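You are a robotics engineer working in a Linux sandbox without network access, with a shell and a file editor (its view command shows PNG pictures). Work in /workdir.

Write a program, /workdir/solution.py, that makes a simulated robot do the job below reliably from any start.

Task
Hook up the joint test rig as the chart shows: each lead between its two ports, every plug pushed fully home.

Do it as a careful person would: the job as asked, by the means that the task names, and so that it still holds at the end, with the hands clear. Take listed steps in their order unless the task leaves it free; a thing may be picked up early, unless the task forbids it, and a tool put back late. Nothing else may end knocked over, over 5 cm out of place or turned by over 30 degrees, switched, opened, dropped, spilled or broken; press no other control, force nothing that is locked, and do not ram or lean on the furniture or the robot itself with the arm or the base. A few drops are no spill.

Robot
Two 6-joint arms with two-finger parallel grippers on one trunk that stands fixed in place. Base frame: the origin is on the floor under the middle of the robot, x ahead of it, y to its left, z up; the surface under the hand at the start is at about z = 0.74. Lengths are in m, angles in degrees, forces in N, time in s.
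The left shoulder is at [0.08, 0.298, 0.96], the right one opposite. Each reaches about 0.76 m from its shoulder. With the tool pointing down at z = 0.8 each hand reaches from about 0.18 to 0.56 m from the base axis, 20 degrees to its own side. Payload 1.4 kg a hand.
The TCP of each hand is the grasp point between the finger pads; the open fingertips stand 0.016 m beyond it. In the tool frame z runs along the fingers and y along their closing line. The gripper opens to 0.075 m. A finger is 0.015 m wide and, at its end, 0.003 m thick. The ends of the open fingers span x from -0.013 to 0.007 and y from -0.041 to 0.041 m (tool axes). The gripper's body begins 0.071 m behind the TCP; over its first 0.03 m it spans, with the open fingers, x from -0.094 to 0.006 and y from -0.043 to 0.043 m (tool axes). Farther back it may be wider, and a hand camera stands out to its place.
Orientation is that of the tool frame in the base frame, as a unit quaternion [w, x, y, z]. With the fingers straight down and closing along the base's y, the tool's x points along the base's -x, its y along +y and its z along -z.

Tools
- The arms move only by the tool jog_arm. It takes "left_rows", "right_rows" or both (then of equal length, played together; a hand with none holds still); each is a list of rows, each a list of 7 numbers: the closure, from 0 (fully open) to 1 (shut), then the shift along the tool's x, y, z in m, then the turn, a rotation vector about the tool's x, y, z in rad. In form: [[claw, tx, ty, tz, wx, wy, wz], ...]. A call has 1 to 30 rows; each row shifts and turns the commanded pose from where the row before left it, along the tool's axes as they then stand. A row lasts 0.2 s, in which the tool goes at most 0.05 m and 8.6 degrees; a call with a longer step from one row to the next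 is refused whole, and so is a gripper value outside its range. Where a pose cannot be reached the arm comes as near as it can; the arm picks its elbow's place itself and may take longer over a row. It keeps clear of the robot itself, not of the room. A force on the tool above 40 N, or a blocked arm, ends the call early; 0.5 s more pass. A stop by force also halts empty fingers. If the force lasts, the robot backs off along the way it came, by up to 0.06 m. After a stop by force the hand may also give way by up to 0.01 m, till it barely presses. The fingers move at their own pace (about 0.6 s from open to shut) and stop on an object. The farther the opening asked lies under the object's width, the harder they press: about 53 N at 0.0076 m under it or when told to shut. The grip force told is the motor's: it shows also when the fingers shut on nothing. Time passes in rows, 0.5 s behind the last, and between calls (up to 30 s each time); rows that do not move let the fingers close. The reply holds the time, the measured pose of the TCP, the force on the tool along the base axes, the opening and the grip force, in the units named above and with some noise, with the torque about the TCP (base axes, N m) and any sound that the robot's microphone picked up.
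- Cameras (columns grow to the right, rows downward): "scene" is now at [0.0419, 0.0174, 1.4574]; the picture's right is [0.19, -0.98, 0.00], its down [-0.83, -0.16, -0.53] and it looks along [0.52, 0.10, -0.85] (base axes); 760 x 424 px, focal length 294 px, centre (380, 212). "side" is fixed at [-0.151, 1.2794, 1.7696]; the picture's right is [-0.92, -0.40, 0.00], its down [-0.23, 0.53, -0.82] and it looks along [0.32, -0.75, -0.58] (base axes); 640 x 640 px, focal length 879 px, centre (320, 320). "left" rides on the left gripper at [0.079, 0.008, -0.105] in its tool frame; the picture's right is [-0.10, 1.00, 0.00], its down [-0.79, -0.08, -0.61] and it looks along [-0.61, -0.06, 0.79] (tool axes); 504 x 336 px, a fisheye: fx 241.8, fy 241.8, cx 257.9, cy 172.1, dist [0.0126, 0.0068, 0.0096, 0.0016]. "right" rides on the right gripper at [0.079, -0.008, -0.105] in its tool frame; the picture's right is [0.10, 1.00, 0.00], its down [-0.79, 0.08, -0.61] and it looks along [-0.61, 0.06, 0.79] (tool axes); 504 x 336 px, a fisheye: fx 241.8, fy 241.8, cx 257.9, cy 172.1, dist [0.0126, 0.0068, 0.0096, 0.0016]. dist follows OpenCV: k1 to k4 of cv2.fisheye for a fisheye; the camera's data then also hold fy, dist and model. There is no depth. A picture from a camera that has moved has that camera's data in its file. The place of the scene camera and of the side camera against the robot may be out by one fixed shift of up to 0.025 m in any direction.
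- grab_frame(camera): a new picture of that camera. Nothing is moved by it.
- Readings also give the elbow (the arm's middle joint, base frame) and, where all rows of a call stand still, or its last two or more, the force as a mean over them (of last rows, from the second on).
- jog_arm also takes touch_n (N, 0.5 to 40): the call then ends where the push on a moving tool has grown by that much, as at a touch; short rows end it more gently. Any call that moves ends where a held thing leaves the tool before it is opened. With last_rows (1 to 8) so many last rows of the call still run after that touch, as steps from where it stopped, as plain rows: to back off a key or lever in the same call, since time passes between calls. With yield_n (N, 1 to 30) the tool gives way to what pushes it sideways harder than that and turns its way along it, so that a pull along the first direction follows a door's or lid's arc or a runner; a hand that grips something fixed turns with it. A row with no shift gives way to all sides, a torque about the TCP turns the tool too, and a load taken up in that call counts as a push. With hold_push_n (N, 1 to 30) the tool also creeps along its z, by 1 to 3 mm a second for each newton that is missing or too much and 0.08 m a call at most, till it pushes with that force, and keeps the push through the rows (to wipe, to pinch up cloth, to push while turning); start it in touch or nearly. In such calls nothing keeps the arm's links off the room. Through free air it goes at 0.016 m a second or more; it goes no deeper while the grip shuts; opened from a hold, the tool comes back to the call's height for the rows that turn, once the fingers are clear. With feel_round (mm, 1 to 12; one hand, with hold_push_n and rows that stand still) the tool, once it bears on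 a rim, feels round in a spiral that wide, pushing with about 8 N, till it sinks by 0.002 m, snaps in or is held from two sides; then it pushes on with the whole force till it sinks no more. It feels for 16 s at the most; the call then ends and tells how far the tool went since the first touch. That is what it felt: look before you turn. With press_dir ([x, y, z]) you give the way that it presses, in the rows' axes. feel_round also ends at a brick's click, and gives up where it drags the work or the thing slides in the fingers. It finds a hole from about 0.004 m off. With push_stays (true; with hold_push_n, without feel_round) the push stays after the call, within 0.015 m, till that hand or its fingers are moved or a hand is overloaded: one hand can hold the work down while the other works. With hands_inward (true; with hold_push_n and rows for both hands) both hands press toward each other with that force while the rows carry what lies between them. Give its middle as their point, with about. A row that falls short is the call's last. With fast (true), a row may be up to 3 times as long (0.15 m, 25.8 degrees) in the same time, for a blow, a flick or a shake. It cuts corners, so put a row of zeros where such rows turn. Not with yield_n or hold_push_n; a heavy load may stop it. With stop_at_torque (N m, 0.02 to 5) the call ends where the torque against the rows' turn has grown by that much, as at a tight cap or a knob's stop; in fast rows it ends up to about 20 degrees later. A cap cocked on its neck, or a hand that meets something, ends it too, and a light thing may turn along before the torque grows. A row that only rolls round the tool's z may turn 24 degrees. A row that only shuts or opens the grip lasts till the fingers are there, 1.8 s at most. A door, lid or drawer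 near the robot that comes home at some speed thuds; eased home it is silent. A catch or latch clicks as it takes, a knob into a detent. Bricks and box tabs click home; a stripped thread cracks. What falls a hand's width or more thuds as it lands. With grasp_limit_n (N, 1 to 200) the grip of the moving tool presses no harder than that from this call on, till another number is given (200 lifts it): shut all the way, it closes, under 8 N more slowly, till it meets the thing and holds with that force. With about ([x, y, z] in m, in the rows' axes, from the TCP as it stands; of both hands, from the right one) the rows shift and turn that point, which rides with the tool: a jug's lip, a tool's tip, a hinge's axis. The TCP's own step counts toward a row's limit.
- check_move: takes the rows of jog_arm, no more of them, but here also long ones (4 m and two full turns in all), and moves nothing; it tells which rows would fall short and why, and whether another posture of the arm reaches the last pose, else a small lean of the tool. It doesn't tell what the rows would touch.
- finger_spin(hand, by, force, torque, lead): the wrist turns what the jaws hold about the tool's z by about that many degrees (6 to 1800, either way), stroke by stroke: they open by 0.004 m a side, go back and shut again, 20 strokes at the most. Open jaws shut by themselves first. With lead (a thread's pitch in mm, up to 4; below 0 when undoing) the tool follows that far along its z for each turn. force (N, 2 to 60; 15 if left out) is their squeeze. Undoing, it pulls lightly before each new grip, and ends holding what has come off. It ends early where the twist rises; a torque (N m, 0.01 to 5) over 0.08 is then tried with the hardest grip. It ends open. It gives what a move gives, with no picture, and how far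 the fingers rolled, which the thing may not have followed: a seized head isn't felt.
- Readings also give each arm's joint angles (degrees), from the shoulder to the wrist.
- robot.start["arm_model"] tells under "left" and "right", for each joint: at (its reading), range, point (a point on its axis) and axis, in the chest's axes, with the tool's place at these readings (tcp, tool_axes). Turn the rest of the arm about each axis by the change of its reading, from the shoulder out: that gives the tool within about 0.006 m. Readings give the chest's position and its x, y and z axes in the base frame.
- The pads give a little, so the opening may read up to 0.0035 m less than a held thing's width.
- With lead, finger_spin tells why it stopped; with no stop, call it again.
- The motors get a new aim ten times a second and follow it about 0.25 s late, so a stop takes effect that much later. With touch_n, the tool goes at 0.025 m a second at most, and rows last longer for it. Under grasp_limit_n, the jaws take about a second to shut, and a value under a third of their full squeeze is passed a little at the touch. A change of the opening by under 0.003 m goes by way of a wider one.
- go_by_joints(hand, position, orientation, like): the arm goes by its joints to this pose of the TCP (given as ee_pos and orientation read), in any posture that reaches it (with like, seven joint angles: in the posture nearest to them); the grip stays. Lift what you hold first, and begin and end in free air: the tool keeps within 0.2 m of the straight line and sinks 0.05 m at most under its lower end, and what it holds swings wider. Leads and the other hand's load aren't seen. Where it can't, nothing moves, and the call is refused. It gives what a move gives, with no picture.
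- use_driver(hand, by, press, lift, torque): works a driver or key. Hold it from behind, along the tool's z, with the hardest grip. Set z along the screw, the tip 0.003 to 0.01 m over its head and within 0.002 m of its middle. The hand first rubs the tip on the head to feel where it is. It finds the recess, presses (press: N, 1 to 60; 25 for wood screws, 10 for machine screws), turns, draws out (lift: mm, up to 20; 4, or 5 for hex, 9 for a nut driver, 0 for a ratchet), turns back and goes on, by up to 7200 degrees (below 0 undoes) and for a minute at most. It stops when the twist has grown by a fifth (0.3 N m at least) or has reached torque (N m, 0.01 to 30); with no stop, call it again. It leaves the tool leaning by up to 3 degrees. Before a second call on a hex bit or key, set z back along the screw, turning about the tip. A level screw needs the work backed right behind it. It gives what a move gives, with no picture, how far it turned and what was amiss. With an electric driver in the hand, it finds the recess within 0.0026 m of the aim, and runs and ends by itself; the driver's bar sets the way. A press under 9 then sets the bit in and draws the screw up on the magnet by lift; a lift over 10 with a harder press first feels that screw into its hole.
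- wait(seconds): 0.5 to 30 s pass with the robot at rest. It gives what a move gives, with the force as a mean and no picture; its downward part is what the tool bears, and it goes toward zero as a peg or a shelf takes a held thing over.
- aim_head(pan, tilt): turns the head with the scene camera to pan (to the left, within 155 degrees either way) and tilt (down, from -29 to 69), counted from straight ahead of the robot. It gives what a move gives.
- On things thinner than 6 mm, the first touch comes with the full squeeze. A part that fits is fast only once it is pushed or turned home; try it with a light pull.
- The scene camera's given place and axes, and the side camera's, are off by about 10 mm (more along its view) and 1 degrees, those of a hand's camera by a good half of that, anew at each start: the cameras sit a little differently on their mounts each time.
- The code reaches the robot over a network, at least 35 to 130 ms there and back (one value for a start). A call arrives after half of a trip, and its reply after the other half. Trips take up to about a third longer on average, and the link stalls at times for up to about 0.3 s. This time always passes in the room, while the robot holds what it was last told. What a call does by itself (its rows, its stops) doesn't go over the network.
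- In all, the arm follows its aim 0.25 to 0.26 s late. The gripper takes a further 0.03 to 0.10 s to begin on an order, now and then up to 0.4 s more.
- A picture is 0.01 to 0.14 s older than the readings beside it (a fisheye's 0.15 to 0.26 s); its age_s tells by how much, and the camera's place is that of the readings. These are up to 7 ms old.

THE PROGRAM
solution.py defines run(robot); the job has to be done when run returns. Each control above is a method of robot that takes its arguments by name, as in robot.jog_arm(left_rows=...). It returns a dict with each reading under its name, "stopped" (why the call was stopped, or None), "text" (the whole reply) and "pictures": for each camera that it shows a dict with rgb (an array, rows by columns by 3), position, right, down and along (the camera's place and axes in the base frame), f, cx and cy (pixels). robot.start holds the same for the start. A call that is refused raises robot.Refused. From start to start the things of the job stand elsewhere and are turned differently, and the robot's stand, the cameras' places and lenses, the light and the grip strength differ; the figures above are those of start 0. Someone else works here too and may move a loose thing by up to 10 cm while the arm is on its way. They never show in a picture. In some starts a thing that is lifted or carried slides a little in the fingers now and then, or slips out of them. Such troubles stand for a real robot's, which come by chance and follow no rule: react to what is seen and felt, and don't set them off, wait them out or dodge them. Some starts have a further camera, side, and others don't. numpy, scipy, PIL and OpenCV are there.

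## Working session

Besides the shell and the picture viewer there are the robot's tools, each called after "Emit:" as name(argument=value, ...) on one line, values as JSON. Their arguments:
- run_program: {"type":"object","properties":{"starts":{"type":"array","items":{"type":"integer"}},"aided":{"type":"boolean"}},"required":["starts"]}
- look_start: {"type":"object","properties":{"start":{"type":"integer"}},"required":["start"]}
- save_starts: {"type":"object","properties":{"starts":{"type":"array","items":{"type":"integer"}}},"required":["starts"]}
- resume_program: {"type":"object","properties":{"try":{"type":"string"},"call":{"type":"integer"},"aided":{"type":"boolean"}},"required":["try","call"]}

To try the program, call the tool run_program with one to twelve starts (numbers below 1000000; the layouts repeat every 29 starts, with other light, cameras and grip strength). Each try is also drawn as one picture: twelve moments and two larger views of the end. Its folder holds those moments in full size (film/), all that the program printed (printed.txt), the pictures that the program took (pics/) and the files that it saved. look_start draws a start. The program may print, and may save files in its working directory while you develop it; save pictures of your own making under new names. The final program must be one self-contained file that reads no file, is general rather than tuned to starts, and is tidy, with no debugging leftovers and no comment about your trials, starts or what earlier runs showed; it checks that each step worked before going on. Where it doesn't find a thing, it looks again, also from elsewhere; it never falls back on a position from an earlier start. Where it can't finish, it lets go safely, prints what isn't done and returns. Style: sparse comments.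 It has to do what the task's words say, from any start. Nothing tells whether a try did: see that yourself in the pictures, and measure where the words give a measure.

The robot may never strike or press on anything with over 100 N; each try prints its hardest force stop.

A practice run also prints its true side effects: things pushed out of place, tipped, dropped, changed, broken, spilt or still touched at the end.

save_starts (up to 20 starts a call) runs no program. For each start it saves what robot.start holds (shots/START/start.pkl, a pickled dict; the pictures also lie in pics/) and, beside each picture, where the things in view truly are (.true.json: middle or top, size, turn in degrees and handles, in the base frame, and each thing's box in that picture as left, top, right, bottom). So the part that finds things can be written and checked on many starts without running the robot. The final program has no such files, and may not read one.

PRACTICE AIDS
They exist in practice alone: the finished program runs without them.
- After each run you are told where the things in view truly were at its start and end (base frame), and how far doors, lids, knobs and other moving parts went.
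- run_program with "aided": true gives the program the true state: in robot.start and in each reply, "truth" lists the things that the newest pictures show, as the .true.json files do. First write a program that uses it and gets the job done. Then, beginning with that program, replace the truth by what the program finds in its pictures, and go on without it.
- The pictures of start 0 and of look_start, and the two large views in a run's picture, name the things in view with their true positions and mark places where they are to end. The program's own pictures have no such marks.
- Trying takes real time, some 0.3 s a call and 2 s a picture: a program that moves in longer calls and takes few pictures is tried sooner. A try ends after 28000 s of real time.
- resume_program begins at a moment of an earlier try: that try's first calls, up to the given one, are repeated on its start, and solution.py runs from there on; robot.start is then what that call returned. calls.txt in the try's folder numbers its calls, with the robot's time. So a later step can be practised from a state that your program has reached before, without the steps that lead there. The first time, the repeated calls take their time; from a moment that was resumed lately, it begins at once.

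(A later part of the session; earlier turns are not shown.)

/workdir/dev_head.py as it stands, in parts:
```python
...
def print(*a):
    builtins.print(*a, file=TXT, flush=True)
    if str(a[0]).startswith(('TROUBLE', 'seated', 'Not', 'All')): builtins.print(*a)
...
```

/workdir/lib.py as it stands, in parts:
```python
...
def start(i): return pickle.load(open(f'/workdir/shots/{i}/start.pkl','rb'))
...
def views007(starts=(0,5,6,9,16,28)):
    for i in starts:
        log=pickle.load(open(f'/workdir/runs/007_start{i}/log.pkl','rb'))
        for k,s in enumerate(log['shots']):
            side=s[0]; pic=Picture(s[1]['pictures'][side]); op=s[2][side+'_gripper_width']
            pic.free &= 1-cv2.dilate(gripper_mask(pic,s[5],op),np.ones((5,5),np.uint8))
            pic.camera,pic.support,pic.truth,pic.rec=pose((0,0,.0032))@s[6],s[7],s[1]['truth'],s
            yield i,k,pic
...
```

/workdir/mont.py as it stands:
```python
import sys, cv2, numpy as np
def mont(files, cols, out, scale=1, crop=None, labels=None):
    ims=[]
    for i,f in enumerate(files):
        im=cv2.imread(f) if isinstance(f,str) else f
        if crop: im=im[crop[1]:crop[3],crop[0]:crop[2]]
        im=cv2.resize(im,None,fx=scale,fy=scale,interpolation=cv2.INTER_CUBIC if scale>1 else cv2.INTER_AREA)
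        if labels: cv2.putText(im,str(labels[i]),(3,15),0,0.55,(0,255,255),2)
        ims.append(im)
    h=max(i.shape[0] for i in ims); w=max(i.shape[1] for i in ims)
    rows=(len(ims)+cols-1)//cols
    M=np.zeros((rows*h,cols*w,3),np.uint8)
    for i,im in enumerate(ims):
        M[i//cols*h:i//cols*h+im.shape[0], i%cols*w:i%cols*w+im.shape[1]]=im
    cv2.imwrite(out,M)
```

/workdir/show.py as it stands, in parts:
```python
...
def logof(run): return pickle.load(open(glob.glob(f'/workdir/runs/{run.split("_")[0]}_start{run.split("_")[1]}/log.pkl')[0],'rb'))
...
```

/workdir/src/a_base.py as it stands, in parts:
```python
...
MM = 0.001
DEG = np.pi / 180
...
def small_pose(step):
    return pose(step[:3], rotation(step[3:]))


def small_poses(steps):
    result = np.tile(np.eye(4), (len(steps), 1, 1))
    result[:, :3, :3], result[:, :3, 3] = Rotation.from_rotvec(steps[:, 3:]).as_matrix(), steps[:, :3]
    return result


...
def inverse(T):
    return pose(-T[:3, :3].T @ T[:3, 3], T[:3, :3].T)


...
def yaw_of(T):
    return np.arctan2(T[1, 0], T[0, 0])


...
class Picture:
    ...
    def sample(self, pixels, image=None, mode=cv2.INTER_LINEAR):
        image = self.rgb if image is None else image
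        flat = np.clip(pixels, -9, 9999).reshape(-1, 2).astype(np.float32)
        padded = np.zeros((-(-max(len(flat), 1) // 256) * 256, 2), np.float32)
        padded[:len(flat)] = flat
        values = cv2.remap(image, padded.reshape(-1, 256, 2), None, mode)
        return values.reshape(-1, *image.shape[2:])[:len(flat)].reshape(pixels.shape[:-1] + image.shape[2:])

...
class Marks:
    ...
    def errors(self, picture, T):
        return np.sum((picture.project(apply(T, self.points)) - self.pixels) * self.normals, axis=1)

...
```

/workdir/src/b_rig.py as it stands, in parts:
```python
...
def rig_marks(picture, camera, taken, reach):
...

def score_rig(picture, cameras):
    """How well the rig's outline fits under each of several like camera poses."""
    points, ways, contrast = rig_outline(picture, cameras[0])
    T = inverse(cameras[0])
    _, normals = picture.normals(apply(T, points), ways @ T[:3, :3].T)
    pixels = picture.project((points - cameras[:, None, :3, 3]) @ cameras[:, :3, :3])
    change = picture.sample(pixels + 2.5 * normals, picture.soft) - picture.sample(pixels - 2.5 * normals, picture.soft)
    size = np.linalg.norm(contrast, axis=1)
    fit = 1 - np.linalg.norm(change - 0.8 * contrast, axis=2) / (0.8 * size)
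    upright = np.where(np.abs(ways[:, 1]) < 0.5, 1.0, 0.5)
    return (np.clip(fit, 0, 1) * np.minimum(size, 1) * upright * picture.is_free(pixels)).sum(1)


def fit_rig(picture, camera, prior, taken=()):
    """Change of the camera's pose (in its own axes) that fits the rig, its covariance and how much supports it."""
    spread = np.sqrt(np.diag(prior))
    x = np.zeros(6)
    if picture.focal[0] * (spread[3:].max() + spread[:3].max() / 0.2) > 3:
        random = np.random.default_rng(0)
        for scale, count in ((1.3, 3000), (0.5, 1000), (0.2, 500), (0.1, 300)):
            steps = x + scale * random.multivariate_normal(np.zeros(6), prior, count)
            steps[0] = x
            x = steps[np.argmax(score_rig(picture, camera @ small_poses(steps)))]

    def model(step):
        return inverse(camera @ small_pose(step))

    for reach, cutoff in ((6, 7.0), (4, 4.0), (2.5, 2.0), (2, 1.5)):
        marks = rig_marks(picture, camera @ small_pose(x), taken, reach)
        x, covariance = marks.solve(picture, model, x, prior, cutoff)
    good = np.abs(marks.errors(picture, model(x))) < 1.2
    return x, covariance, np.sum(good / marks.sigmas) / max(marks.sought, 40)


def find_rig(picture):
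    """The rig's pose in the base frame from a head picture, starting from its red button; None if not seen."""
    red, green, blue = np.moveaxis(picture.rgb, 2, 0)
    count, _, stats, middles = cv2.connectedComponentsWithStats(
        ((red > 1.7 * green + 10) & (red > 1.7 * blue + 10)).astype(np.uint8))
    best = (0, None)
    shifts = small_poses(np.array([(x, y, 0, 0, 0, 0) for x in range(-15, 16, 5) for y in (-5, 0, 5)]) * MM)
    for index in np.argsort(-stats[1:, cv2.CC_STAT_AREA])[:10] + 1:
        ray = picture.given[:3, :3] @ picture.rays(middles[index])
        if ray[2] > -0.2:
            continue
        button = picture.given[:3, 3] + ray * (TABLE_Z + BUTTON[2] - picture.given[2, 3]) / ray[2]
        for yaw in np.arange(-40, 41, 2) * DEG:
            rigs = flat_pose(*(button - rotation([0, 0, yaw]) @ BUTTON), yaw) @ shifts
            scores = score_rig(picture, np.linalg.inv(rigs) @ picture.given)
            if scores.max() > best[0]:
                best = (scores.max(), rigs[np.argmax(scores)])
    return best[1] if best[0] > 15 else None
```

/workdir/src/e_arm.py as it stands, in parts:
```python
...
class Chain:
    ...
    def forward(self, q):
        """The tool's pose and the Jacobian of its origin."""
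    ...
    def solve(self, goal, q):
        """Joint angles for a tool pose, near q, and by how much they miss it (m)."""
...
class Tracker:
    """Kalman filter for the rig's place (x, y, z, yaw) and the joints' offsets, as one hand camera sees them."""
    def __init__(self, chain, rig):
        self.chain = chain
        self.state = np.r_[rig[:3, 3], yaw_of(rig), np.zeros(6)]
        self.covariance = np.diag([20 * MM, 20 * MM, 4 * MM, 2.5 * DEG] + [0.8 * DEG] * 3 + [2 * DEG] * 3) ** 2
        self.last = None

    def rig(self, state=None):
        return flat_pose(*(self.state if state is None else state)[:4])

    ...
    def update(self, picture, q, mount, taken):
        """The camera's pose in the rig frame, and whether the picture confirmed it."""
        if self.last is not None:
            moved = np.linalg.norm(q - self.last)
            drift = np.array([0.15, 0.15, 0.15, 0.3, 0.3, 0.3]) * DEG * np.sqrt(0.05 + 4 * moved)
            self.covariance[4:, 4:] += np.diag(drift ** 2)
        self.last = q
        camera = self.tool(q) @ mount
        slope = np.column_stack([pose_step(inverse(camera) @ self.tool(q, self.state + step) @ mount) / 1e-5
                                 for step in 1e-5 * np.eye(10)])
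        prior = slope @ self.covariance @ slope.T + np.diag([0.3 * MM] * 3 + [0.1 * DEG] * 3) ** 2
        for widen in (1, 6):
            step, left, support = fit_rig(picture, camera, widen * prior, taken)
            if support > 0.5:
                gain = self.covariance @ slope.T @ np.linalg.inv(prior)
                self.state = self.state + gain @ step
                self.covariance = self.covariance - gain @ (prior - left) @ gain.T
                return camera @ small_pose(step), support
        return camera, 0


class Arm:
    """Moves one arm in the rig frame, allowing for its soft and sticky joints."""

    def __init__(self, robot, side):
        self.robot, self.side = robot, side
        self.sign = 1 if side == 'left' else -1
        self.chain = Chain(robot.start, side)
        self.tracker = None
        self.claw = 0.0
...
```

View /workdir/v/a.png

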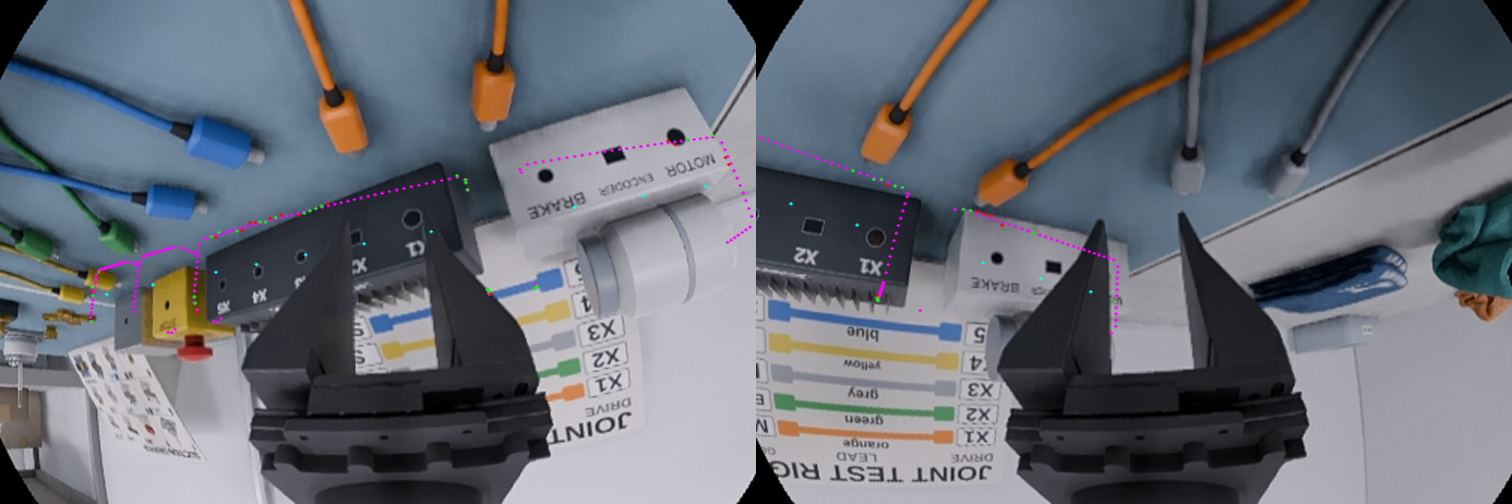

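```bash
cd /workdir; cat > t15.py <<'E'
from lib import *
from show import *
rnd=np.random.default_rng(1); ch={'left':Chain(start(0),'left'),'right':Chain(start(0),'right')}
V=[(f'{k%8}',p.rec[0],p,p.rec[3],p.rec[5],p.rec[8]) for i,k,p in views007((0,5,9,28)) if p.support and k%8<4]
res={}; t0=time.time()
for tag,side,pic,q,mount,st in V:
    for rep in range(2):
        tr=Tracker(ch[side],np.eye(4)); tr.state=st.copy()
        # make the state agree with the known camera, then spoil it
        rig=ch[side].forward(q+st[4:])[0]@mount@inverse(pic.camera); tr.state[:4]=np.r_[rig[:3,3],yaw_of(rig)]
        tr.state+=rnd.normal(0,1,10)*np.array([15*MM,15*MM,3*MM,2*DEG]+[.8*DEG]*3+[3*DEG]*3)
        cam,sup=tr.update(pic,q,mount,()); e=np.linalg.norm(cam[:3,3]-pic.camera[:3,3])
        res.setdefault(tag,[]).append('ok' if e<.005 and sup else 'none' if not sup else f'WRONG{sup:.2f}/{e*1e3:.0f}')
for k,v in res.items(): print(k,v.count('ok'),v.count('none'),[x for x in v if x[0]=='W'])
print((time.time()-t0)/len(V)/2)
E
python t15.py; python - <<'E'
s=open('src/b_rig.py').read()
s=s.replace("def score_rig(picture, cameras):","def score_rig(picture, cameras, width=2.5):")
s=s.replace("picture.sample(pixels + 2.5 * normals, picture.soft) - picture.sample(pixels - 2.5 * normals, picture.soft)","np.subtract(*[picture.sample(pixels + k * normals, picture.soft) for k in (width, -width)])")
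old=s[s.index("        for scale, count in ((1.3"):s.index("    def model(step):")]
s=s.replace(old,"""        best = np.zeros((15, 6))
        for scale, count, width in ((1.3, 140, 10), (0.5, 60, 8), (0.3, 50, 5), (0.15, 40, 3.5), (0.08, 30, 2.5)):
            steps = np.repeat(best, count, axis=0) + scale * random.multivariate_normal(x, prior, 15 * count)
            steps = np.vstack([best, steps])
            best = steps[np.argsort(-score_rig(picture, camera @ small_poses(steps), width))[:15]]
        x = best[0]

""")
open('src/b_rig.py','w').write(s)
s=open('src/e_arm.py').read()
s=s.replace("[2 * DEG] * 3) ** 2","[3 * DEG] * 3) ** 2")
open('src/e_arm.py','w').write(s)
E
python t15.py
```

```text
0 4 0 ['WRONG0.78/12', 'WRONG0.56/27', 'WRONG0.81/7', 'WRONG0.80/5', 'WRONG0.81/9', 'WRONG0.82/7', 'WRONG0.72/11', 'WRONG0.60/26', 'WRONG0.82/6', 'WRONG0.81/8', 'WRONG0.66/31', 'WRONG0.64/9']
1 7 0 ['WRONG0.80/6', 'WRONG0.88/8', 'WRONG0.85/6', 'WRONG0.88/7', 'WRONG0.88/8', 'WRONG0.77/6', 'WRONG0.82/8', 'WRONG0.84/7', 'WRONG0.87/9']
2 7 2 ['WRONG0.54/48', 'WRONG0.75/6', 'WRONG0.94/8', 'WRONG0.60/65', 'WRONG0.95/8', 'WRONG0.63/19', 'WRONG0.69/8']
3 10 0 ['WRONG0.89/7', 'WRONG0.86/6', 'WRONG0.84/6', 'WRONG0.84/5', 'WRONG0.86/5', 'WRONG0.60/41']
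0.5776660218834877
0 4 0 ['WRONG0.78/12', 'WRONG0.53/28', 'WRONG0.81/7', 'WRONG0.81/9', 'WRONG0.81/8', 'WRONG0.59/23', 'WRONG0.54/18', 'WRONG0.81/7', 'WRONG0.81/6', 'WRONG0.81/7', 'WRONG0.76/8', 'WRONG0.76/5']
1 5 0 ['WRONG0.80/7', 'WRONG0.88/7', 'WRONG0.85/7', 'WRONG0.87/8', 'WRONG0.88/8', 'WRONG0.77/7', 'WRONG0.77/5', 'WRONG0.85/5', 'WRONG0.82/8', 'WRONG0.82/5', 'WRONG0.87/9']
2 9 0 ['WRONG0.62/47', 'WRONG0.75/6', 'WRONG0.94/6', 'WRONG0.73/5', 'WRONG0.59/41', 'WRONG0.71/10', 'WRONG0.69/6']
3 13 0 ['WRONG0.82/7', 'WRONG0.84/6', 'WRONG0.58/48']
0.5804100334644318
```

```bash
cd /workdir; python - <<'E'
s=open('src/b_rig.py').read()
old=s[s.index("def fit_rig("):s.index("def find_rig(")]
s=s.replace(old,'''def search_rig(picture, camera, prior, random):
    """A coarse change of the camera's pose, drawn from the covariance prior, under which the rig fits."""
    best = np.zeros((15, 6))
    for scale, count, width in ((1.3, 140, 8), (0.5, 60, 6), (0.3, 50, 4), (0.15, 40, 3), (0.08, 30, 2.5)):
        steps = np.repeat(best, count, axis=0) + scale * random.multivariate_normal(np.zeros(6), prior, 15 * count)
        steps = np.vstack([best, steps])
        best = steps[np.argsort(-score_rig(picture, camera @ small_poses(steps), width))[:15]]
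    return best[0]


def fit_rig(picture, camera, prior, x, taken=()):
    """Refines x, a change of the camera's pose in its own axes: (share of the rig that fits, x, its covariance)."""
    def model(step):
        return inverse(camera @ small_pose(step))

    for reach, cutoff in ((8, 10.0), (6, 7.0), (4, 4.0), (2.5, 2.0), (2, 1.5)):
        marks = rig_marks(picture, camera @ small_pose(x), taken, reach)
        x, covariance = marks.solve(picture, model, x, prior, cutoff)
    good = np.abs(marks.errors(picture, model(x))) < 1.2
    return np.sum(good / marks.sigmas) / max(marks.sought, 40), x, covariance


''')
open('src/b_rig.py','w').write(s)
s=open('src/e_arm.py').read()
old=s[s.index("        for widen in (1, 6):"):s.index("class Arm:")]
s=s.replace(old,'''        support, step, left = fit_rig(picture, camera, prior, np.zeros(6), taken)
        needed = 0.5 if self.locked else 0.7
        for _ in range(3 if self.locked else 6):
            if support > needed + 0.1:
                break
            start = search_rig(picture, camera, (4 if self.locked else 1) * prior, self.random)
            fit = fit_rig(picture, camera, prior, start, taken)
            if fit[0] > support + 0.02:
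                support, step, left = fit
        if support < needed:
            return camera, 0
        gain = self.covariance @ slope.T @ np.linalg.inv(prior)
        self.state = self.state + gain @ step
        self.covariance = self.covariance - gain @ (prior - left) @ gain.T
        self.locked = True
        return camera @ small_pose(step), support


''')
s=s.replace("        self.last = None\n","        self.last = None\n        self.locked = False\n        self.random = np.random.default_rng(0)\n")
open('src/e_arm.py','w').write(s)
E
sed -i 's/e<.005/e<.012/' t15.py; python t15.py; python - <<'E'
from show import *
for r in ('012_0','012_5'):
  for side in ('left','right'):
    print(r,side)
    for e in [e for e in logof(r) if e['side']==side and e['tag'] in('shut','front')][:6]: print(e['tag'].ljust(6),(e['q']/DEG).round(0),e['state'][:4]*[1e3,1e3,1e3,1/DEG],e['state'][4:]/DEG)
E
```

```text
0 14 0 ['WRONG0.72/12', 'WRONG0.72/12']
1 16 0 []
2 14 1 ['WRONG0.82/13']
3 16 0 []
1.9013663046061993
012_0 left
shut   [ 30.  20. 143. -15. 111.  35.] [526.38 108.19 742.57   0.37] [-0.45  0.54  0.24  3.69  0.41 -0.53]
front  [-11.  25. 125.  -7.  84.  -9.] [522.62 111.1  741.22   0.77] [-0.18 -0.26  0.84  4.58  0.17  0.6 ]
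shut   [ 49.  65.  57.  19. 100.  15.] [522.25 111.57 740.79   0.83] [-0.53  0.27  1.29  4.18  0.83 -0.03]
front  [ 36.  36. 104.   5. 109.  31.] [522.31 111.46 740.55   0.8 ] [-0.21  0.15  1.08  3.97  0.5  -0.06]
shut   [ 35.  44.  96.  10. 116.  46.] [522.36 111.36 741.01   0.79] [-0.27  0.22  0.77  4.31  0.54  0.02]
front  [ 35.  35. 106.   3. 109.  32.] [522.38 111.34 740.97   0.79] [-0.18  0.18  0.77  4.37  0.48 -0.03]
012_0 right
shut   [ 22.  40. 106.  28. 124.  81.] [545.95 100.01 737.83   0.43] [ 0.07 -0.23 -0.02  1.1   0.96 -0.61]
front  [ 31.  40. 103.   5. 106.  26.] [549.34 107.89 739.2    0.5 ] [-0.07 -0.   -0.05 -1.36  0.38 -3.61]
shut   [28. 47. 96.  3. 89.  3.] [550.5  107.23 739.72   0.  ] [-0.21 -0.17  0.31 -1.59  0.52 -3.17]
front  [ 32.  40.  99.  13. 105.  30.] [550.37 107.43 739.59   0.11] [-0.01 -0.13  0.18 -1.49  0.53 -3.42]
012_5 left
012_5 right
shut   [ 52.  40. 108.  -2. 108.  31.] [483.31   9.81 740.57   1.09] [-0.17  0.45  0.13  3.01  1.57 -1.52]
front  [ 37.  30. 118.   0. 108.  32.] [481.02   5.86 739.84   0.18] [ 0.27  0.16  0.46  3.1   1.9  -0.29]
shut   [  1.  23. 141. -23.  92.   5.] [480.46   5.14 741.3   -0.35] [ 0.39 -0.09  0.04  3.85  1.85  0.71]
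front  [ 22.  21. 131.  -8. 100.  18.] [480.58   5.25 741.42  -0.37] [ 0.49 -0.25  0.11  4.27  2.09  0.61]
shut   [ 37.  22. 139.  -1. 119.  62.] [480.15   4.86 742.07  -0.41] [-0.16 -0.26  0.15  3.85  1.99  0.14]
front  [ 50.  46.  87.  19. 115.  45.] [480.25   4.89 741.77  -0.47] [0.22 0.01 0.25 4.01 2.12 0.25]
```

```bash
cd /workdir && ls && wc -l src/*.py && cat src/a_base.py src/b_rig.py src/c_fingers.py
```

```text
__pycache__
an1.py
an2.py
ba.py
dev1.py
dev2.py
dev_collect.py
dev_head.py
geo0.py
geo1.py
geo2.py
kin.py
lib.py
mk.sh
mont.py
obs.pkl
pics
runs
shots
show.py
solution.py
src
start0
t1.py
t10.py
t11.py
t12.py
t13.py
t14.py
t15.py
t2.py
t3.py
t4.py
t5.py
t6.py
t7.py
t8.py
t9.py
v
  189 src/a_base.py
  180 src/b_rig.py
   60 src/c_fingers.py
  156 src/d_plugs.py
  229 src/e_arm.py
  198 src/f_job.py
 1012 total
"""Hooks up the joint test rig: five leads, ten plugs, guided by the hand cameras."""
import itertools

import cv2
import numpy as np
from scipy.spatial.transform import Rotation

MM = 0.001
DEG = np.pi / 180
TABLE_Z = 0.74


# ---------------------------------------------------------------- geometry

def rotation(vector):
    return Rotation.from_rotvec(vector).as_matrix()


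def rotation_vector(matrix):
    return Rotation.from_matrix(matrix).as_rotvec()


def pose(position=(0, 0, 0), axes=np.eye(3)):
    result = np.eye(4)
    result[:3, :3], result[:3, 3] = axes, position
    return result


def flat_pose(x, y, z, yaw):
    return pose((x, y, z), rotation([0, 0, yaw]))


def small_pose(step):
    return pose(step[:3], rotation(step[3:]))


def small_poses(steps):
    result = np.tile(np.eye(4), (len(steps), 1, 1))
    result[:, :3, :3], result[:, :3, 3] = Rotation.from_rotvec(steps[:, 3:]).as_matrix(), steps[:, :3]
    return result


def pose_step(T):
    return np.r_[T[:3, 3], rotation_vector(T[:3, :3])]


def inverse(T):
    return pose(-T[:3, :3].T @ T[:3, 3], T[:3, :3].T)


def apply(T, points):
    return np.asarray(points) @ T[:3, :3].T + T[:3, 3]


def unit(vectors):
    return vectors / np.maximum(np.linalg.norm(vectors, axis=-1, keepdims=True), 1e-12)


def yaw_of(T):
    return np.arctan2(T[1, 0], T[0, 0])


def wrap(angle):
    return (angle + np.pi) % (2 * np.pi) - np.pi


def along_line(a, b, spacing, margin=0.0):
    """Points on a segment, and its direction at each."""
    a, b = np.array(a, float), np.array(b, float)
    length = np.linalg.norm(b - a)
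    count = max(2, int((length - 2 * margin) / spacing) + 1)
    way = (b - a) / length
    return a + np.linspace(margin, length - margin, count)[:, None] * way, np.tile(way, (count, 1))


# ---------------------------------------------------------------- pictures

class Picture:
    def __init__(self, data):
        self.raw = data['rgb']
        self.rgb = cv2.GaussianBlur(self.raw.astype(np.float32), (0, 0), 0.6)
        self.soft = np.log(cv2.GaussianBlur(self.rgb, (0, 0), 1.2) + 20)
        self.height, self.width = self.raw.shape[:2]
        self.focal = np.array([data['f'], data.get('fy', data['f'])])
        self.centre = np.array([data['cx'], data['cy']]) - 0.5
        self.dist = data.get('dist') if data.get('model') == 'fisheye' else None
        axes = np.column_stack([data['right'], data['down'], data['along']])
        self.given = pose(data['position'], Rotation.from_matrix(axes).as_matrix())
        self.free = np.zeros((self.height, self.width), np.uint8)
        self.free[2:-2, 2:-2] = 1
        if self.dist is not None:
            rows, columns = np.indices(self.free.shape)
            self.free[np.hypot(columns - self.centre[0], rows - self.centre[1]) > 1.06 * self.focal[0]] = 0

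    def _bend(self, angle):
        return angle * np.polyval([*self.dist[::-1], 1], angle * angle)

    def project(self, points):
        """Pixels of points given in the camera's frame."""
        if self.dist is None:
            return self.centre + self.focal * points[..., :2] / np.maximum(points[..., 2:], 1e-3)
        radius = np.maximum(np.hypot(points[..., 0], points[..., 1]), 1e-9)
        scale = self._bend(np.arctan2(radius, points[..., 2])) / radius
        return self.centre + self.focal * points[..., :2] * scale[..., None]

    def rays(self, pixels):
        flat = (np.asarray(pixels) - self.centre) / self.focal
        if self.dist is None:
            return unit(np.concatenate([flat, np.ones_like(flat[..., :1])], -1))
        radius = np.maximum(np.linalg.norm(flat, axis=-1, keepdims=True), 1e-9)
        table = np.linspace(0, 1.5, 600)
        angle = np.interp(radius, self._bend(table), table)
        return np.concatenate([flat / radius * np.sin(angle), np.cos(angle)], -1)

    def sample(self, pixels, image=None, mode=cv2.INTER_LINEAR):
        image = self.rgb if image is None else image
        flat = np.clip(pixels, -9, 9999).reshape(-1, 2).astype(np.float32)
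        padded = np.zeros((-(-max(len(flat), 1) // 256) * 256, 2), np.float32)
        padded[:len(flat)] = flat
        values = cv2.remap(image, padded.reshape(-1, 256, 2), None, mode)
        return values.reshape(-1, *image.shape[2:])[:len(flat)].reshape(pixels.shape[:-1] + image.shape[2:])

    def is_free(self, pixels):
        return self.sample(pixels, self.free, cv2.INTER_NEAREST) > 0

    def normals(self, points, ways):
        """Pixels of edge points, and the edges' normals in the picture."""
        pixels = self.project(points)
        way = unit(self.project(points + 1e-4 * ways) - pixels)
        return pixels, np.column_stack([way[:, 1], -way[:, 0]])

    def seek_edges(self, pixels, normals, contrast, reach):
        """Offsets along the normals to the best edge, and its strength.

        contrast is the expected change of colour along each normal; zero accepts any."""
        offsets = np.arange(-reach - 1, reach + 1.1, 0.5)
        across = np.column_stack([-normals[:, 1], normals[:, 0]])
        line = pixels[:, None] + offsets[:, None] * normals[:, None]
        colour = sum(self.sample(line + k * across[:, None]) for k in (-1, 0, 1)) / 3
        change = (colour[:, 3:] - colour[:, :-3]) / (colour.mean(1, keepdims=True) + 20)
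        offsets = (offsets[3:] + offsets[:-3]) / 2
        known = np.any(contrast != 0, axis=1)[:, None]
        strength = np.where(known, np.einsum('nsc,nc->ns', change, unit(contrast)), np.linalg.norm(change, axis=2))
        peaks = np.zeros_like(strength)
        inner = strength[:, 1:-1]
        peaks[:, 1:-1] = np.where((inner >= strength[:, :-2]) & (inner > strength[:, 2:]), np.maximum(inner, 0), 0)
        best = np.clip(np.argmax(peaks * np.exp(-0.5 * (offsets / reach) ** 2), axis=1), 1, len(offsets) - 2)
        rows = np.arange(len(best))
        a, b, c = strength[rows, best - 1], strength[rows, best], strength[rows, best + 1]
        shift = np.clip(0.5 * (a - c) / np.minimum(a - 2 * b + c, -1e-6), -1, 1)
        return offsets[best] + 0.5 * shift, peaks[rows, best] * self.is_free(pixels)


class Marks:
    """Model points, each with the line in the picture on which it was found."""

    def __init__(self):
        self.points, self.pixels, self.normals = np.zeros((0, 3)), np.zeros((0, 2)), np.zeros((0, 2))
        self.sigmas = np.zeros(0)
        self.sought = 0

    def add(self, points, pixels, normals, sigma):
        self.points = np.vstack([self.points, points])
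        self.pixels = np.vstack([self.pixels, pixels])
        self.normals = np.vstack([self.normals, normals])
        self.sigmas = np.r_[self.sigmas, np.broadcast_to(sigma, len(points))]

    def add_edges(self, picture, T, points, ways, contrast, reach, sigma, least=0.04):
        pixels, normals = picture.normals(apply(T, points), ways @ T[:3, :3].T)
        offsets, strength = picture.seek_edges(pixels, normals, contrast, reach)
        keep = strength > least
        sigmas = sigma * (1 + least / np.maximum(strength, least))
        self.add(points[keep], (pixels + offsets[:, None] * normals)[keep], normals[keep], sigmas[keep])

    def errors(self, picture, T):
        return np.sum((picture.project(apply(T, self.points)) - self.pixels) * self.normals, axis=1)

    def solve(self, picture, model, x, prior, cutoff):
        """Robust fit of x, where model(x) is the model's pose in the camera and x has the covariance prior."""
        information = np.linalg.inv(prior)
        total = information
        for _ in range(3):
            error = self.errors(picture, model(x))
            slope = np.column_stack([(self.errors(picture, model(x + step)) - error) / 1e-5
                                     for step in 1e-5 * np.eye(len(x))])
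            weight = np.clip(1 - (error / cutoff) ** 2, 0, 1) ** 2 / self.sigmas ** 2
            total = information + slope.T @ (slope * weight[:, None])
            x = x - np.linalg.solve(total, slope.T @ (weight * error) + information @ x)
        return x, np.linalg.inv(total)


# ---------------------------------------------------------------- the rig
# Rig frame: origin at the foot of the drive's face, x into the rig, y to the left, z up.

PORT_Z, FOOT_Z = 36.5 * MM, 3.2 * MM
PORTS = {'MOTOR': 0.265, 'ENCODER': 0.22, 'BRAKE': 0.175, 'X1': 0.088, 'X2': 0.044, 'X3': 0.0,
         'X4': -0.044, 'X5': -0.088, 'STOP': -0.1802, 'SUPPLY': -0.281}
CHART = {'orange': ('X1', 'MOTOR'), 'green': ('X2', 'ENCODER'), 'grey': ('X3', 'BRAKE'),
         'yellow': ('X4', 'STOP'), 'blue': ('X5', 'SUPPLY')}
LEAD_OF = {port: colour for colour, ports in CHART.items() for port in ports}
HOLES = {'orange': (6.0, 6.0), 'green': (6.5, 4.5), 'grey': (4.5, 4.5), 'yellow': (4.5, 4.5), 'blue': (4.5, 4.5)}
LABEL_OFFSET = np.array([0, 3.5, 20.2]) * MM

# Units as (middle y, width, depth, height, colour).
UNITS = [(0.22, 0.143, 0.080, 0.0652, (165, 162, 158)), (0.0, 0.227, 0.080, 0.0647, (42, 44, 48)),
         (-0.18, 0.066, 0.066, 0.0653, (150, 122, 25)), (-0.2805, 0.079, 0.078, 0.0712, (105, 113, 118))]
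MAT_COLOUR = (86, 105, 115)
BUTTON = np.array([0.034, -0.18, 0.085])


def port_point(name):
    return np.array([0, PORTS[name], PORT_Z])


def rig_edges():
    points, ways = [], []
    for y, width, depth, height, _ in UNITS:
        left, right = y + width / 2, y - width / 2
        lines = [((0, left, FOOT_Z), (0, right, FOOT_Z))]
        for side in (left, right):
            corners = [(0, side, FOOT_Z), (0, side, height), (depth, side, height), (depth, side, FOOT_Z)]
            lines += zip(corners, corners[1:] + corners[:1])
        for a, b in lines:
            p, w = along_line(a, b, 5 * MM, 5 * MM)
            points.append(p)
            ways.append(w)
    return np.vstack(points), np.vstack(ways)


RIG_EDGES = rig_edges()


def cast_on_rig(origin, rays):
    """Index of the unit that each ray meets first (len(UNITS) for none), and how far it goes."""
    found, nearest = np.full(len(rays), len(UNITS)), np.full(len(rays), np.inf)
    rays = np.where(np.abs(rays) < 1e-9, 1e-9, rays)
    for index, (y, width, depth, height, _) in enumerate(UNITS):
        a = (np.array([0, y - width / 2, FOOT_Z]) - origin) / rays
        b = (np.array([depth, y + width / 2, height]) - origin) / rays
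        enter, leave = np.minimum(a, b).max(1), np.maximum(a, b).min(1)
        hit = (enter < leave) & (enter > 0) & (enter < nearest)
        found[hit], nearest[hit] = index, enter[hit]
    return found, nearest


def rig_outline(picture, camera):
    """The rig's edges that show a change of colour from this camera pose."""
    points, ways = RIG_EDGES
    T = inverse(camera)
    pixels, normals = picture.normals(apply(T, points), ways @ T[:3, :3].T)
    sides = [cast_on_rig(camera[:3, 3], picture.rays(pixels + k * normals) @ camera[:3, :3].T) for k in (-1.5, 1.5)]
    distance = np.linalg.norm(points - camera[:3, 3], axis=1)
    keep = (sides[0][0] != sides[1][0]) & (np.minimum(sides[0][1], sides[1][1]) > distance - 8 * MM)
    colours = np.log(np.array([u[4] for u in UNITS] + [MAT_COLOUR]) + 20.0)
    return points[keep], ways[keep], (colours[sides[1][0]] - colours[sides[0][0]])[keep]


def face_pattern(kind, name, y, z):
    """Brightness of a port or of its label's X, at offsets in mm from its middle."""
    if kind == 'label':
        stroke = np.minimum(np.abs(y * 0.8 - z * 0.6), np.abs(y * 0.8 + z * 0.6))
        return np.clip(1.3 - stroke, 0, 1) * np.clip(4.6 - np.abs(z), 0, 1)
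    half_width, half_height = HOLES[LEAD_OF[name]]
    if half_width == half_height:
        outside = np.hypot(y, z) - half_width
    else:
        outside = np.maximum(np.abs(y) - half_width, np.abs(z) - half_height)
    if name.startswith('X'):
        return np.exp(-0.5 * ((outside - 0.4) / 0.6) ** 2) - 0.3 * np.clip(-outside, 0, 1)
    return np.clip(outside + 0.5, 0, 1)


def seek_on_face(picture, camera, kind, name, reach):
    """Finds a port or a label within reach (pixels) of its expected place: (model point, found point, match)."""
    middle = port_point(name) + (LABEL_OFFSET if kind == 'label' else 0)
    T = inverse(camera)
    probe = picture.project(apply(T, middle + np.array([[0, 0, 0], [0, MM, 0], [0, 0, MM]])))
    scale = np.linalg.norm(probe[1:] - probe[0], axis=1)
    if scale.min() < 0.3:
        return None
    half = np.array([4.5, 6.0]) if kind == 'label' else np.array(HOLES[LEAD_OF[name]]) + 3
    size, margin = np.round(2 * half).astype(int), np.ceil(2 * reach / scale).astype(int) + 1
    y, z = np.meshgrid(*[np.arange(-n, n + 1) / 2 for n in size + margin])
    pixels = picture.project(apply(T, middle + MM * np.stack([0 * y, y, z], -1)))
    inner = (slice(margin[1], -margin[1]), slice(margin[0], -margin[0]))
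    if picture.is_free(pixels[inner]).mean() < 0.9:
        return None
    pattern = face_pattern(kind, name, y, z).astype(np.float32)
    pattern = cv2.GaussianBlur(pattern, (0, 0), sigmaX=1.8 / scale[0], sigmaY=1.8 / scale[1])[inner]
    match = cv2.matchTemplate(picture.sample(pixels).mean(2), pattern, cv2.TM_CCOEFF_NORMED)
    row, column = np.unravel_index(np.argmax(match), match.shape)
    if not (0 < row < match.shape[0] - 1 and 0 < column < match.shape[1] - 1):
        return None
    shift = [(a - c) / min(2 * (a - 2 * b + c), -1e-9)
             for a, b, c in (match[row, column - 1:column + 2], match[row - 1:row + 2, column])]
    offset = (np.array([column, row]) + shift - margin) / 2
    return middle, middle + MM * np.r_[0, offset], match[row, column]


def rig_marks(picture, camera, taken, reach):
    marks = Marks()
    T = inverse(camera)
    points, ways, contrast = rig_outline(picture, camera)
    marks.add_edges(picture, T, points, ways, contrast, reach, 2.0)
    marks.sought = 0.45 * picture.is_free(picture.project(apply(T, points))).sum()
    features = [('port', name) for name in PORTS if name not in taken]
    features += [('label', name) for name in PORTS if name.startswith('X')]
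    for kind, name in features:
        found = seek_on_face(picture, camera, kind, name, reach)
        if found and found[2] > 0.65:
            sigma = 0.3 if kind == 'port' else 0.5
            marks.add([found[0]] * 2, [picture.project(apply(T, found[1]))] * 2, np.eye(2), sigma)
            marks.sought += 2 / sigma
    return marks


def score_rig(picture, cameras, width=2.5):
    """How well the rig's outline fits under each of several like camera poses."""
    points, ways, contrast = rig_outline(picture, cameras[0])
    T = inverse(cameras[0])
    _, normals = picture.normals(apply(T, points), ways @ T[:3, :3].T)
    pixels = picture.project((points - cameras[:, None, :3, 3]) @ cameras[:, :3, :3])
    change = np.subtract(*[picture.sample(pixels + k * normals, picture.soft) for k in (width, -width)])
    size = np.linalg.norm(contrast, axis=1)
    fit = 1 - np.linalg.norm(change - 0.8 * contrast, axis=2) / (0.8 * size)
    upright = np.where(np.abs(ways[:, 1]) < 0.5, 1.0, 0.5)
    return (np.clip(fit, 0, 1) * np.minimum(size, 1) * upright * picture.is_free(pixels)).sum(1)


def search_rig(picture, camera, prior, random):
    """A coarse change of the camera's pose, drawn from the covariance prior, under which the rig fits."""
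    best = np.zeros((15, 6))
    for scale, count, width in ((1.3, 140, 8), (0.5, 60, 6), (0.3, 50, 4), (0.15, 40, 3), (0.08, 30, 2.5)):
        steps = np.repeat(best, count, axis=0) + scale * random.multivariate_normal(np.zeros(6), prior, 15 * count)
        steps = np.vstack([best, steps])
        best = steps[np.argsort(-score_rig(picture, camera @ small_poses(steps), width))[:15]]
    return best[0]


def fit_rig(picture, camera, prior, x, taken=()):
    """Refines x, a change of the camera's pose in its own axes: (share of the rig that fits, x, its covariance)."""
    def model(step):
        return inverse(camera @ small_pose(step))

    for reach, cutoff in ((8, 10.0), (6, 7.0), (4, 4.0), (2.5, 2.0), (2, 1.5)):
        marks = rig_marks(picture, camera @ small_pose(x), taken, reach)
        x, covariance = marks.solve(picture, model, x, prior, cutoff)
    good = np.abs(marks.errors(picture, model(x))) < 1.2
    return np.sum(good / marks.sigmas) / max(marks.sought, 40), x, covariance


def find_rig(picture):
    """The rig's pose in the base frame from a head picture, starting from its red button; None if not seen."""
    red, green, blue = np.moveaxis(picture.rgb, 2, 0)
    count, _, stats, middles = cv2.connectedComponentsWithStats(
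        ((red > 1.7 * green + 10) & (red > 1.7 * blue + 10)).astype(np.uint8))
    best = (0, None)
    shifts = small_poses(np.array([(x, y, 0, 0, 0, 0) for x in range(-15, 16, 5) for y in (-5, 0, 5)]) * MM)
    for index in np.argsort(-stats[1:, cv2.CC_STAT_AREA])[:10] + 1:
        ray = picture.given[:3, :3] @ picture.rays(middles[index])
        if ray[2] > -0.2:
            continue
        button = picture.given[:3, 3] + ray * (TABLE_Z + BUTTON[2] - picture.given[2, 3]) / ray[2]
        for yaw in np.arange(-40, 41, 2) * DEG:
            rigs = flat_pose(*(button - rotation([0, 0, yaw]) @ BUTTON), yaw) @ shifts
            scores = score_rig(picture, np.linalg.inv(rigs) @ picture.given)
            if scores.max() > best[0]:
                best = (scores.max(), rigs[np.argmax(scores)])
    return best[1] if best[0] > 15 else None


# ---------------------------------------------------------------- the fingers, as the hand camera sees them

FINGER_LEVELS = np.array([14.5, 2.5, -9.5, -21.5, -33.5]) * MM
FINGER_BACK = 6.25 * MM
FINGER_THICKNESS = np.array([2.45, 4.7, 6.6, 10.9, 16.1]) * MM
FINGER_FRONT = np.array([-5.2, -16.1, -24.1, -31.5, -39.5]) * MM


def finger_corners(opening, sign):
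    inner = sign * opening / 2
    back = [(FINGER_BACK, inner + sign * t, z) for t, z in zip(FINGER_THICKNESS, FINGER_LEVELS)]
    front = [(x, inner, z) for x, z in zip(FINGER_FRONT, FINGER_LEVELS)]
    return np.array(back[::-1] + [(FINGER_BACK, inner, FINGER_LEVELS[0])] + front)


def fit_mount(picture, mount, opening):
    """The camera's true pose on the tool, from the outline of the open fingers, and the share of it that was met."""
    points, ways = [], []
    for sign in (1, -1):
        corners = finger_corners(opening, sign)
        for a, b in zip(corners, corners[1:]):
            p, w = along_line(a, b, 3 * MM, 0.8 * MM)
            points.append(p)
            ways.append(sign * w)
    points, ways = np.vstack(points), np.vstack(ways)

    def model(x):
        return inverse(pose(x[:3]) @ mount @ pose(axes=rotation(x[3:])))

    T = inverse(mount)
    _, normals = picture.normals(apply(T, points), ways @ T[:3, :3].T)
    shifts = np.array(list(itertools.product(np.arange(-15, 15.1, 1.5) * MM, repeat=3)))
    pixels = picture.project(apply(T, points - shifts[:, None]))
    bright = np.log(picture.rgb.mean(2) + 20)
    step = picture.sample(pixels - 2 * normals, bright) - picture.sample(pixels + 2 * normals, bright)
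    score = np.clip(step, 0, 0.5).sum(1) - 0.1 * np.sum((shifts / (4 * MM)) ** 2, axis=1)
    x = np.r_[shifts[np.argmax(score)], 0, 0, 0]
    for reach in (5, 3, 2):
        marks = Marks()
        marks.add_edges(picture, model(x), points, ways, -np.ones((len(points), 3)), reach, 0.4, 0.15)
        x, _ = marks.solve(picture, model, x, np.diag([4.5 * MM] * 3 + [0.45 * DEG] * 3) ** 2, 0.8 * reach)
    return inverse(model(x)), np.sum(np.abs(marks.errors(picture, model(x))) < 0.8) / len(points)


def gripper_mask(picture, mount, opening):
    mask = np.zeros_like(picture.free)
    parts = [np.array([(x, y, -49 * MM) for x in np.linspace(-95, 8, 9) * MM
                       for y in np.linspace(-1, 1, 7) * (opening / 2 + 22 * MM)]
                      + [(8 * MM, y, -85 * MM) for y in (-0.05, 0, 0.05)])]
    for sign in (1, -1):
        corners = finger_corners(opening, sign)
        base = np.array([(FINGER_BACK, sign * (opening / 2 + 21 * MM), z) for z in (-45 * MM, -62 * MM)])
        parts += [np.vstack([corners[1:8], corners[1] * (1, 0, 1) + (0, sign * opening / 2, 0)]),
                  np.vstack([base, corners[:2], corners[7:], (-60 * MM, sign * opening / 2, -49 * MM)])]
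    for part in parts:
        hull = cv2.convexHull(np.round(picture.project(apply(inverse(mount), part))).astype(np.int32))
        cv2.fillConvexPoly(mask, hull, 1)
    return mask
```

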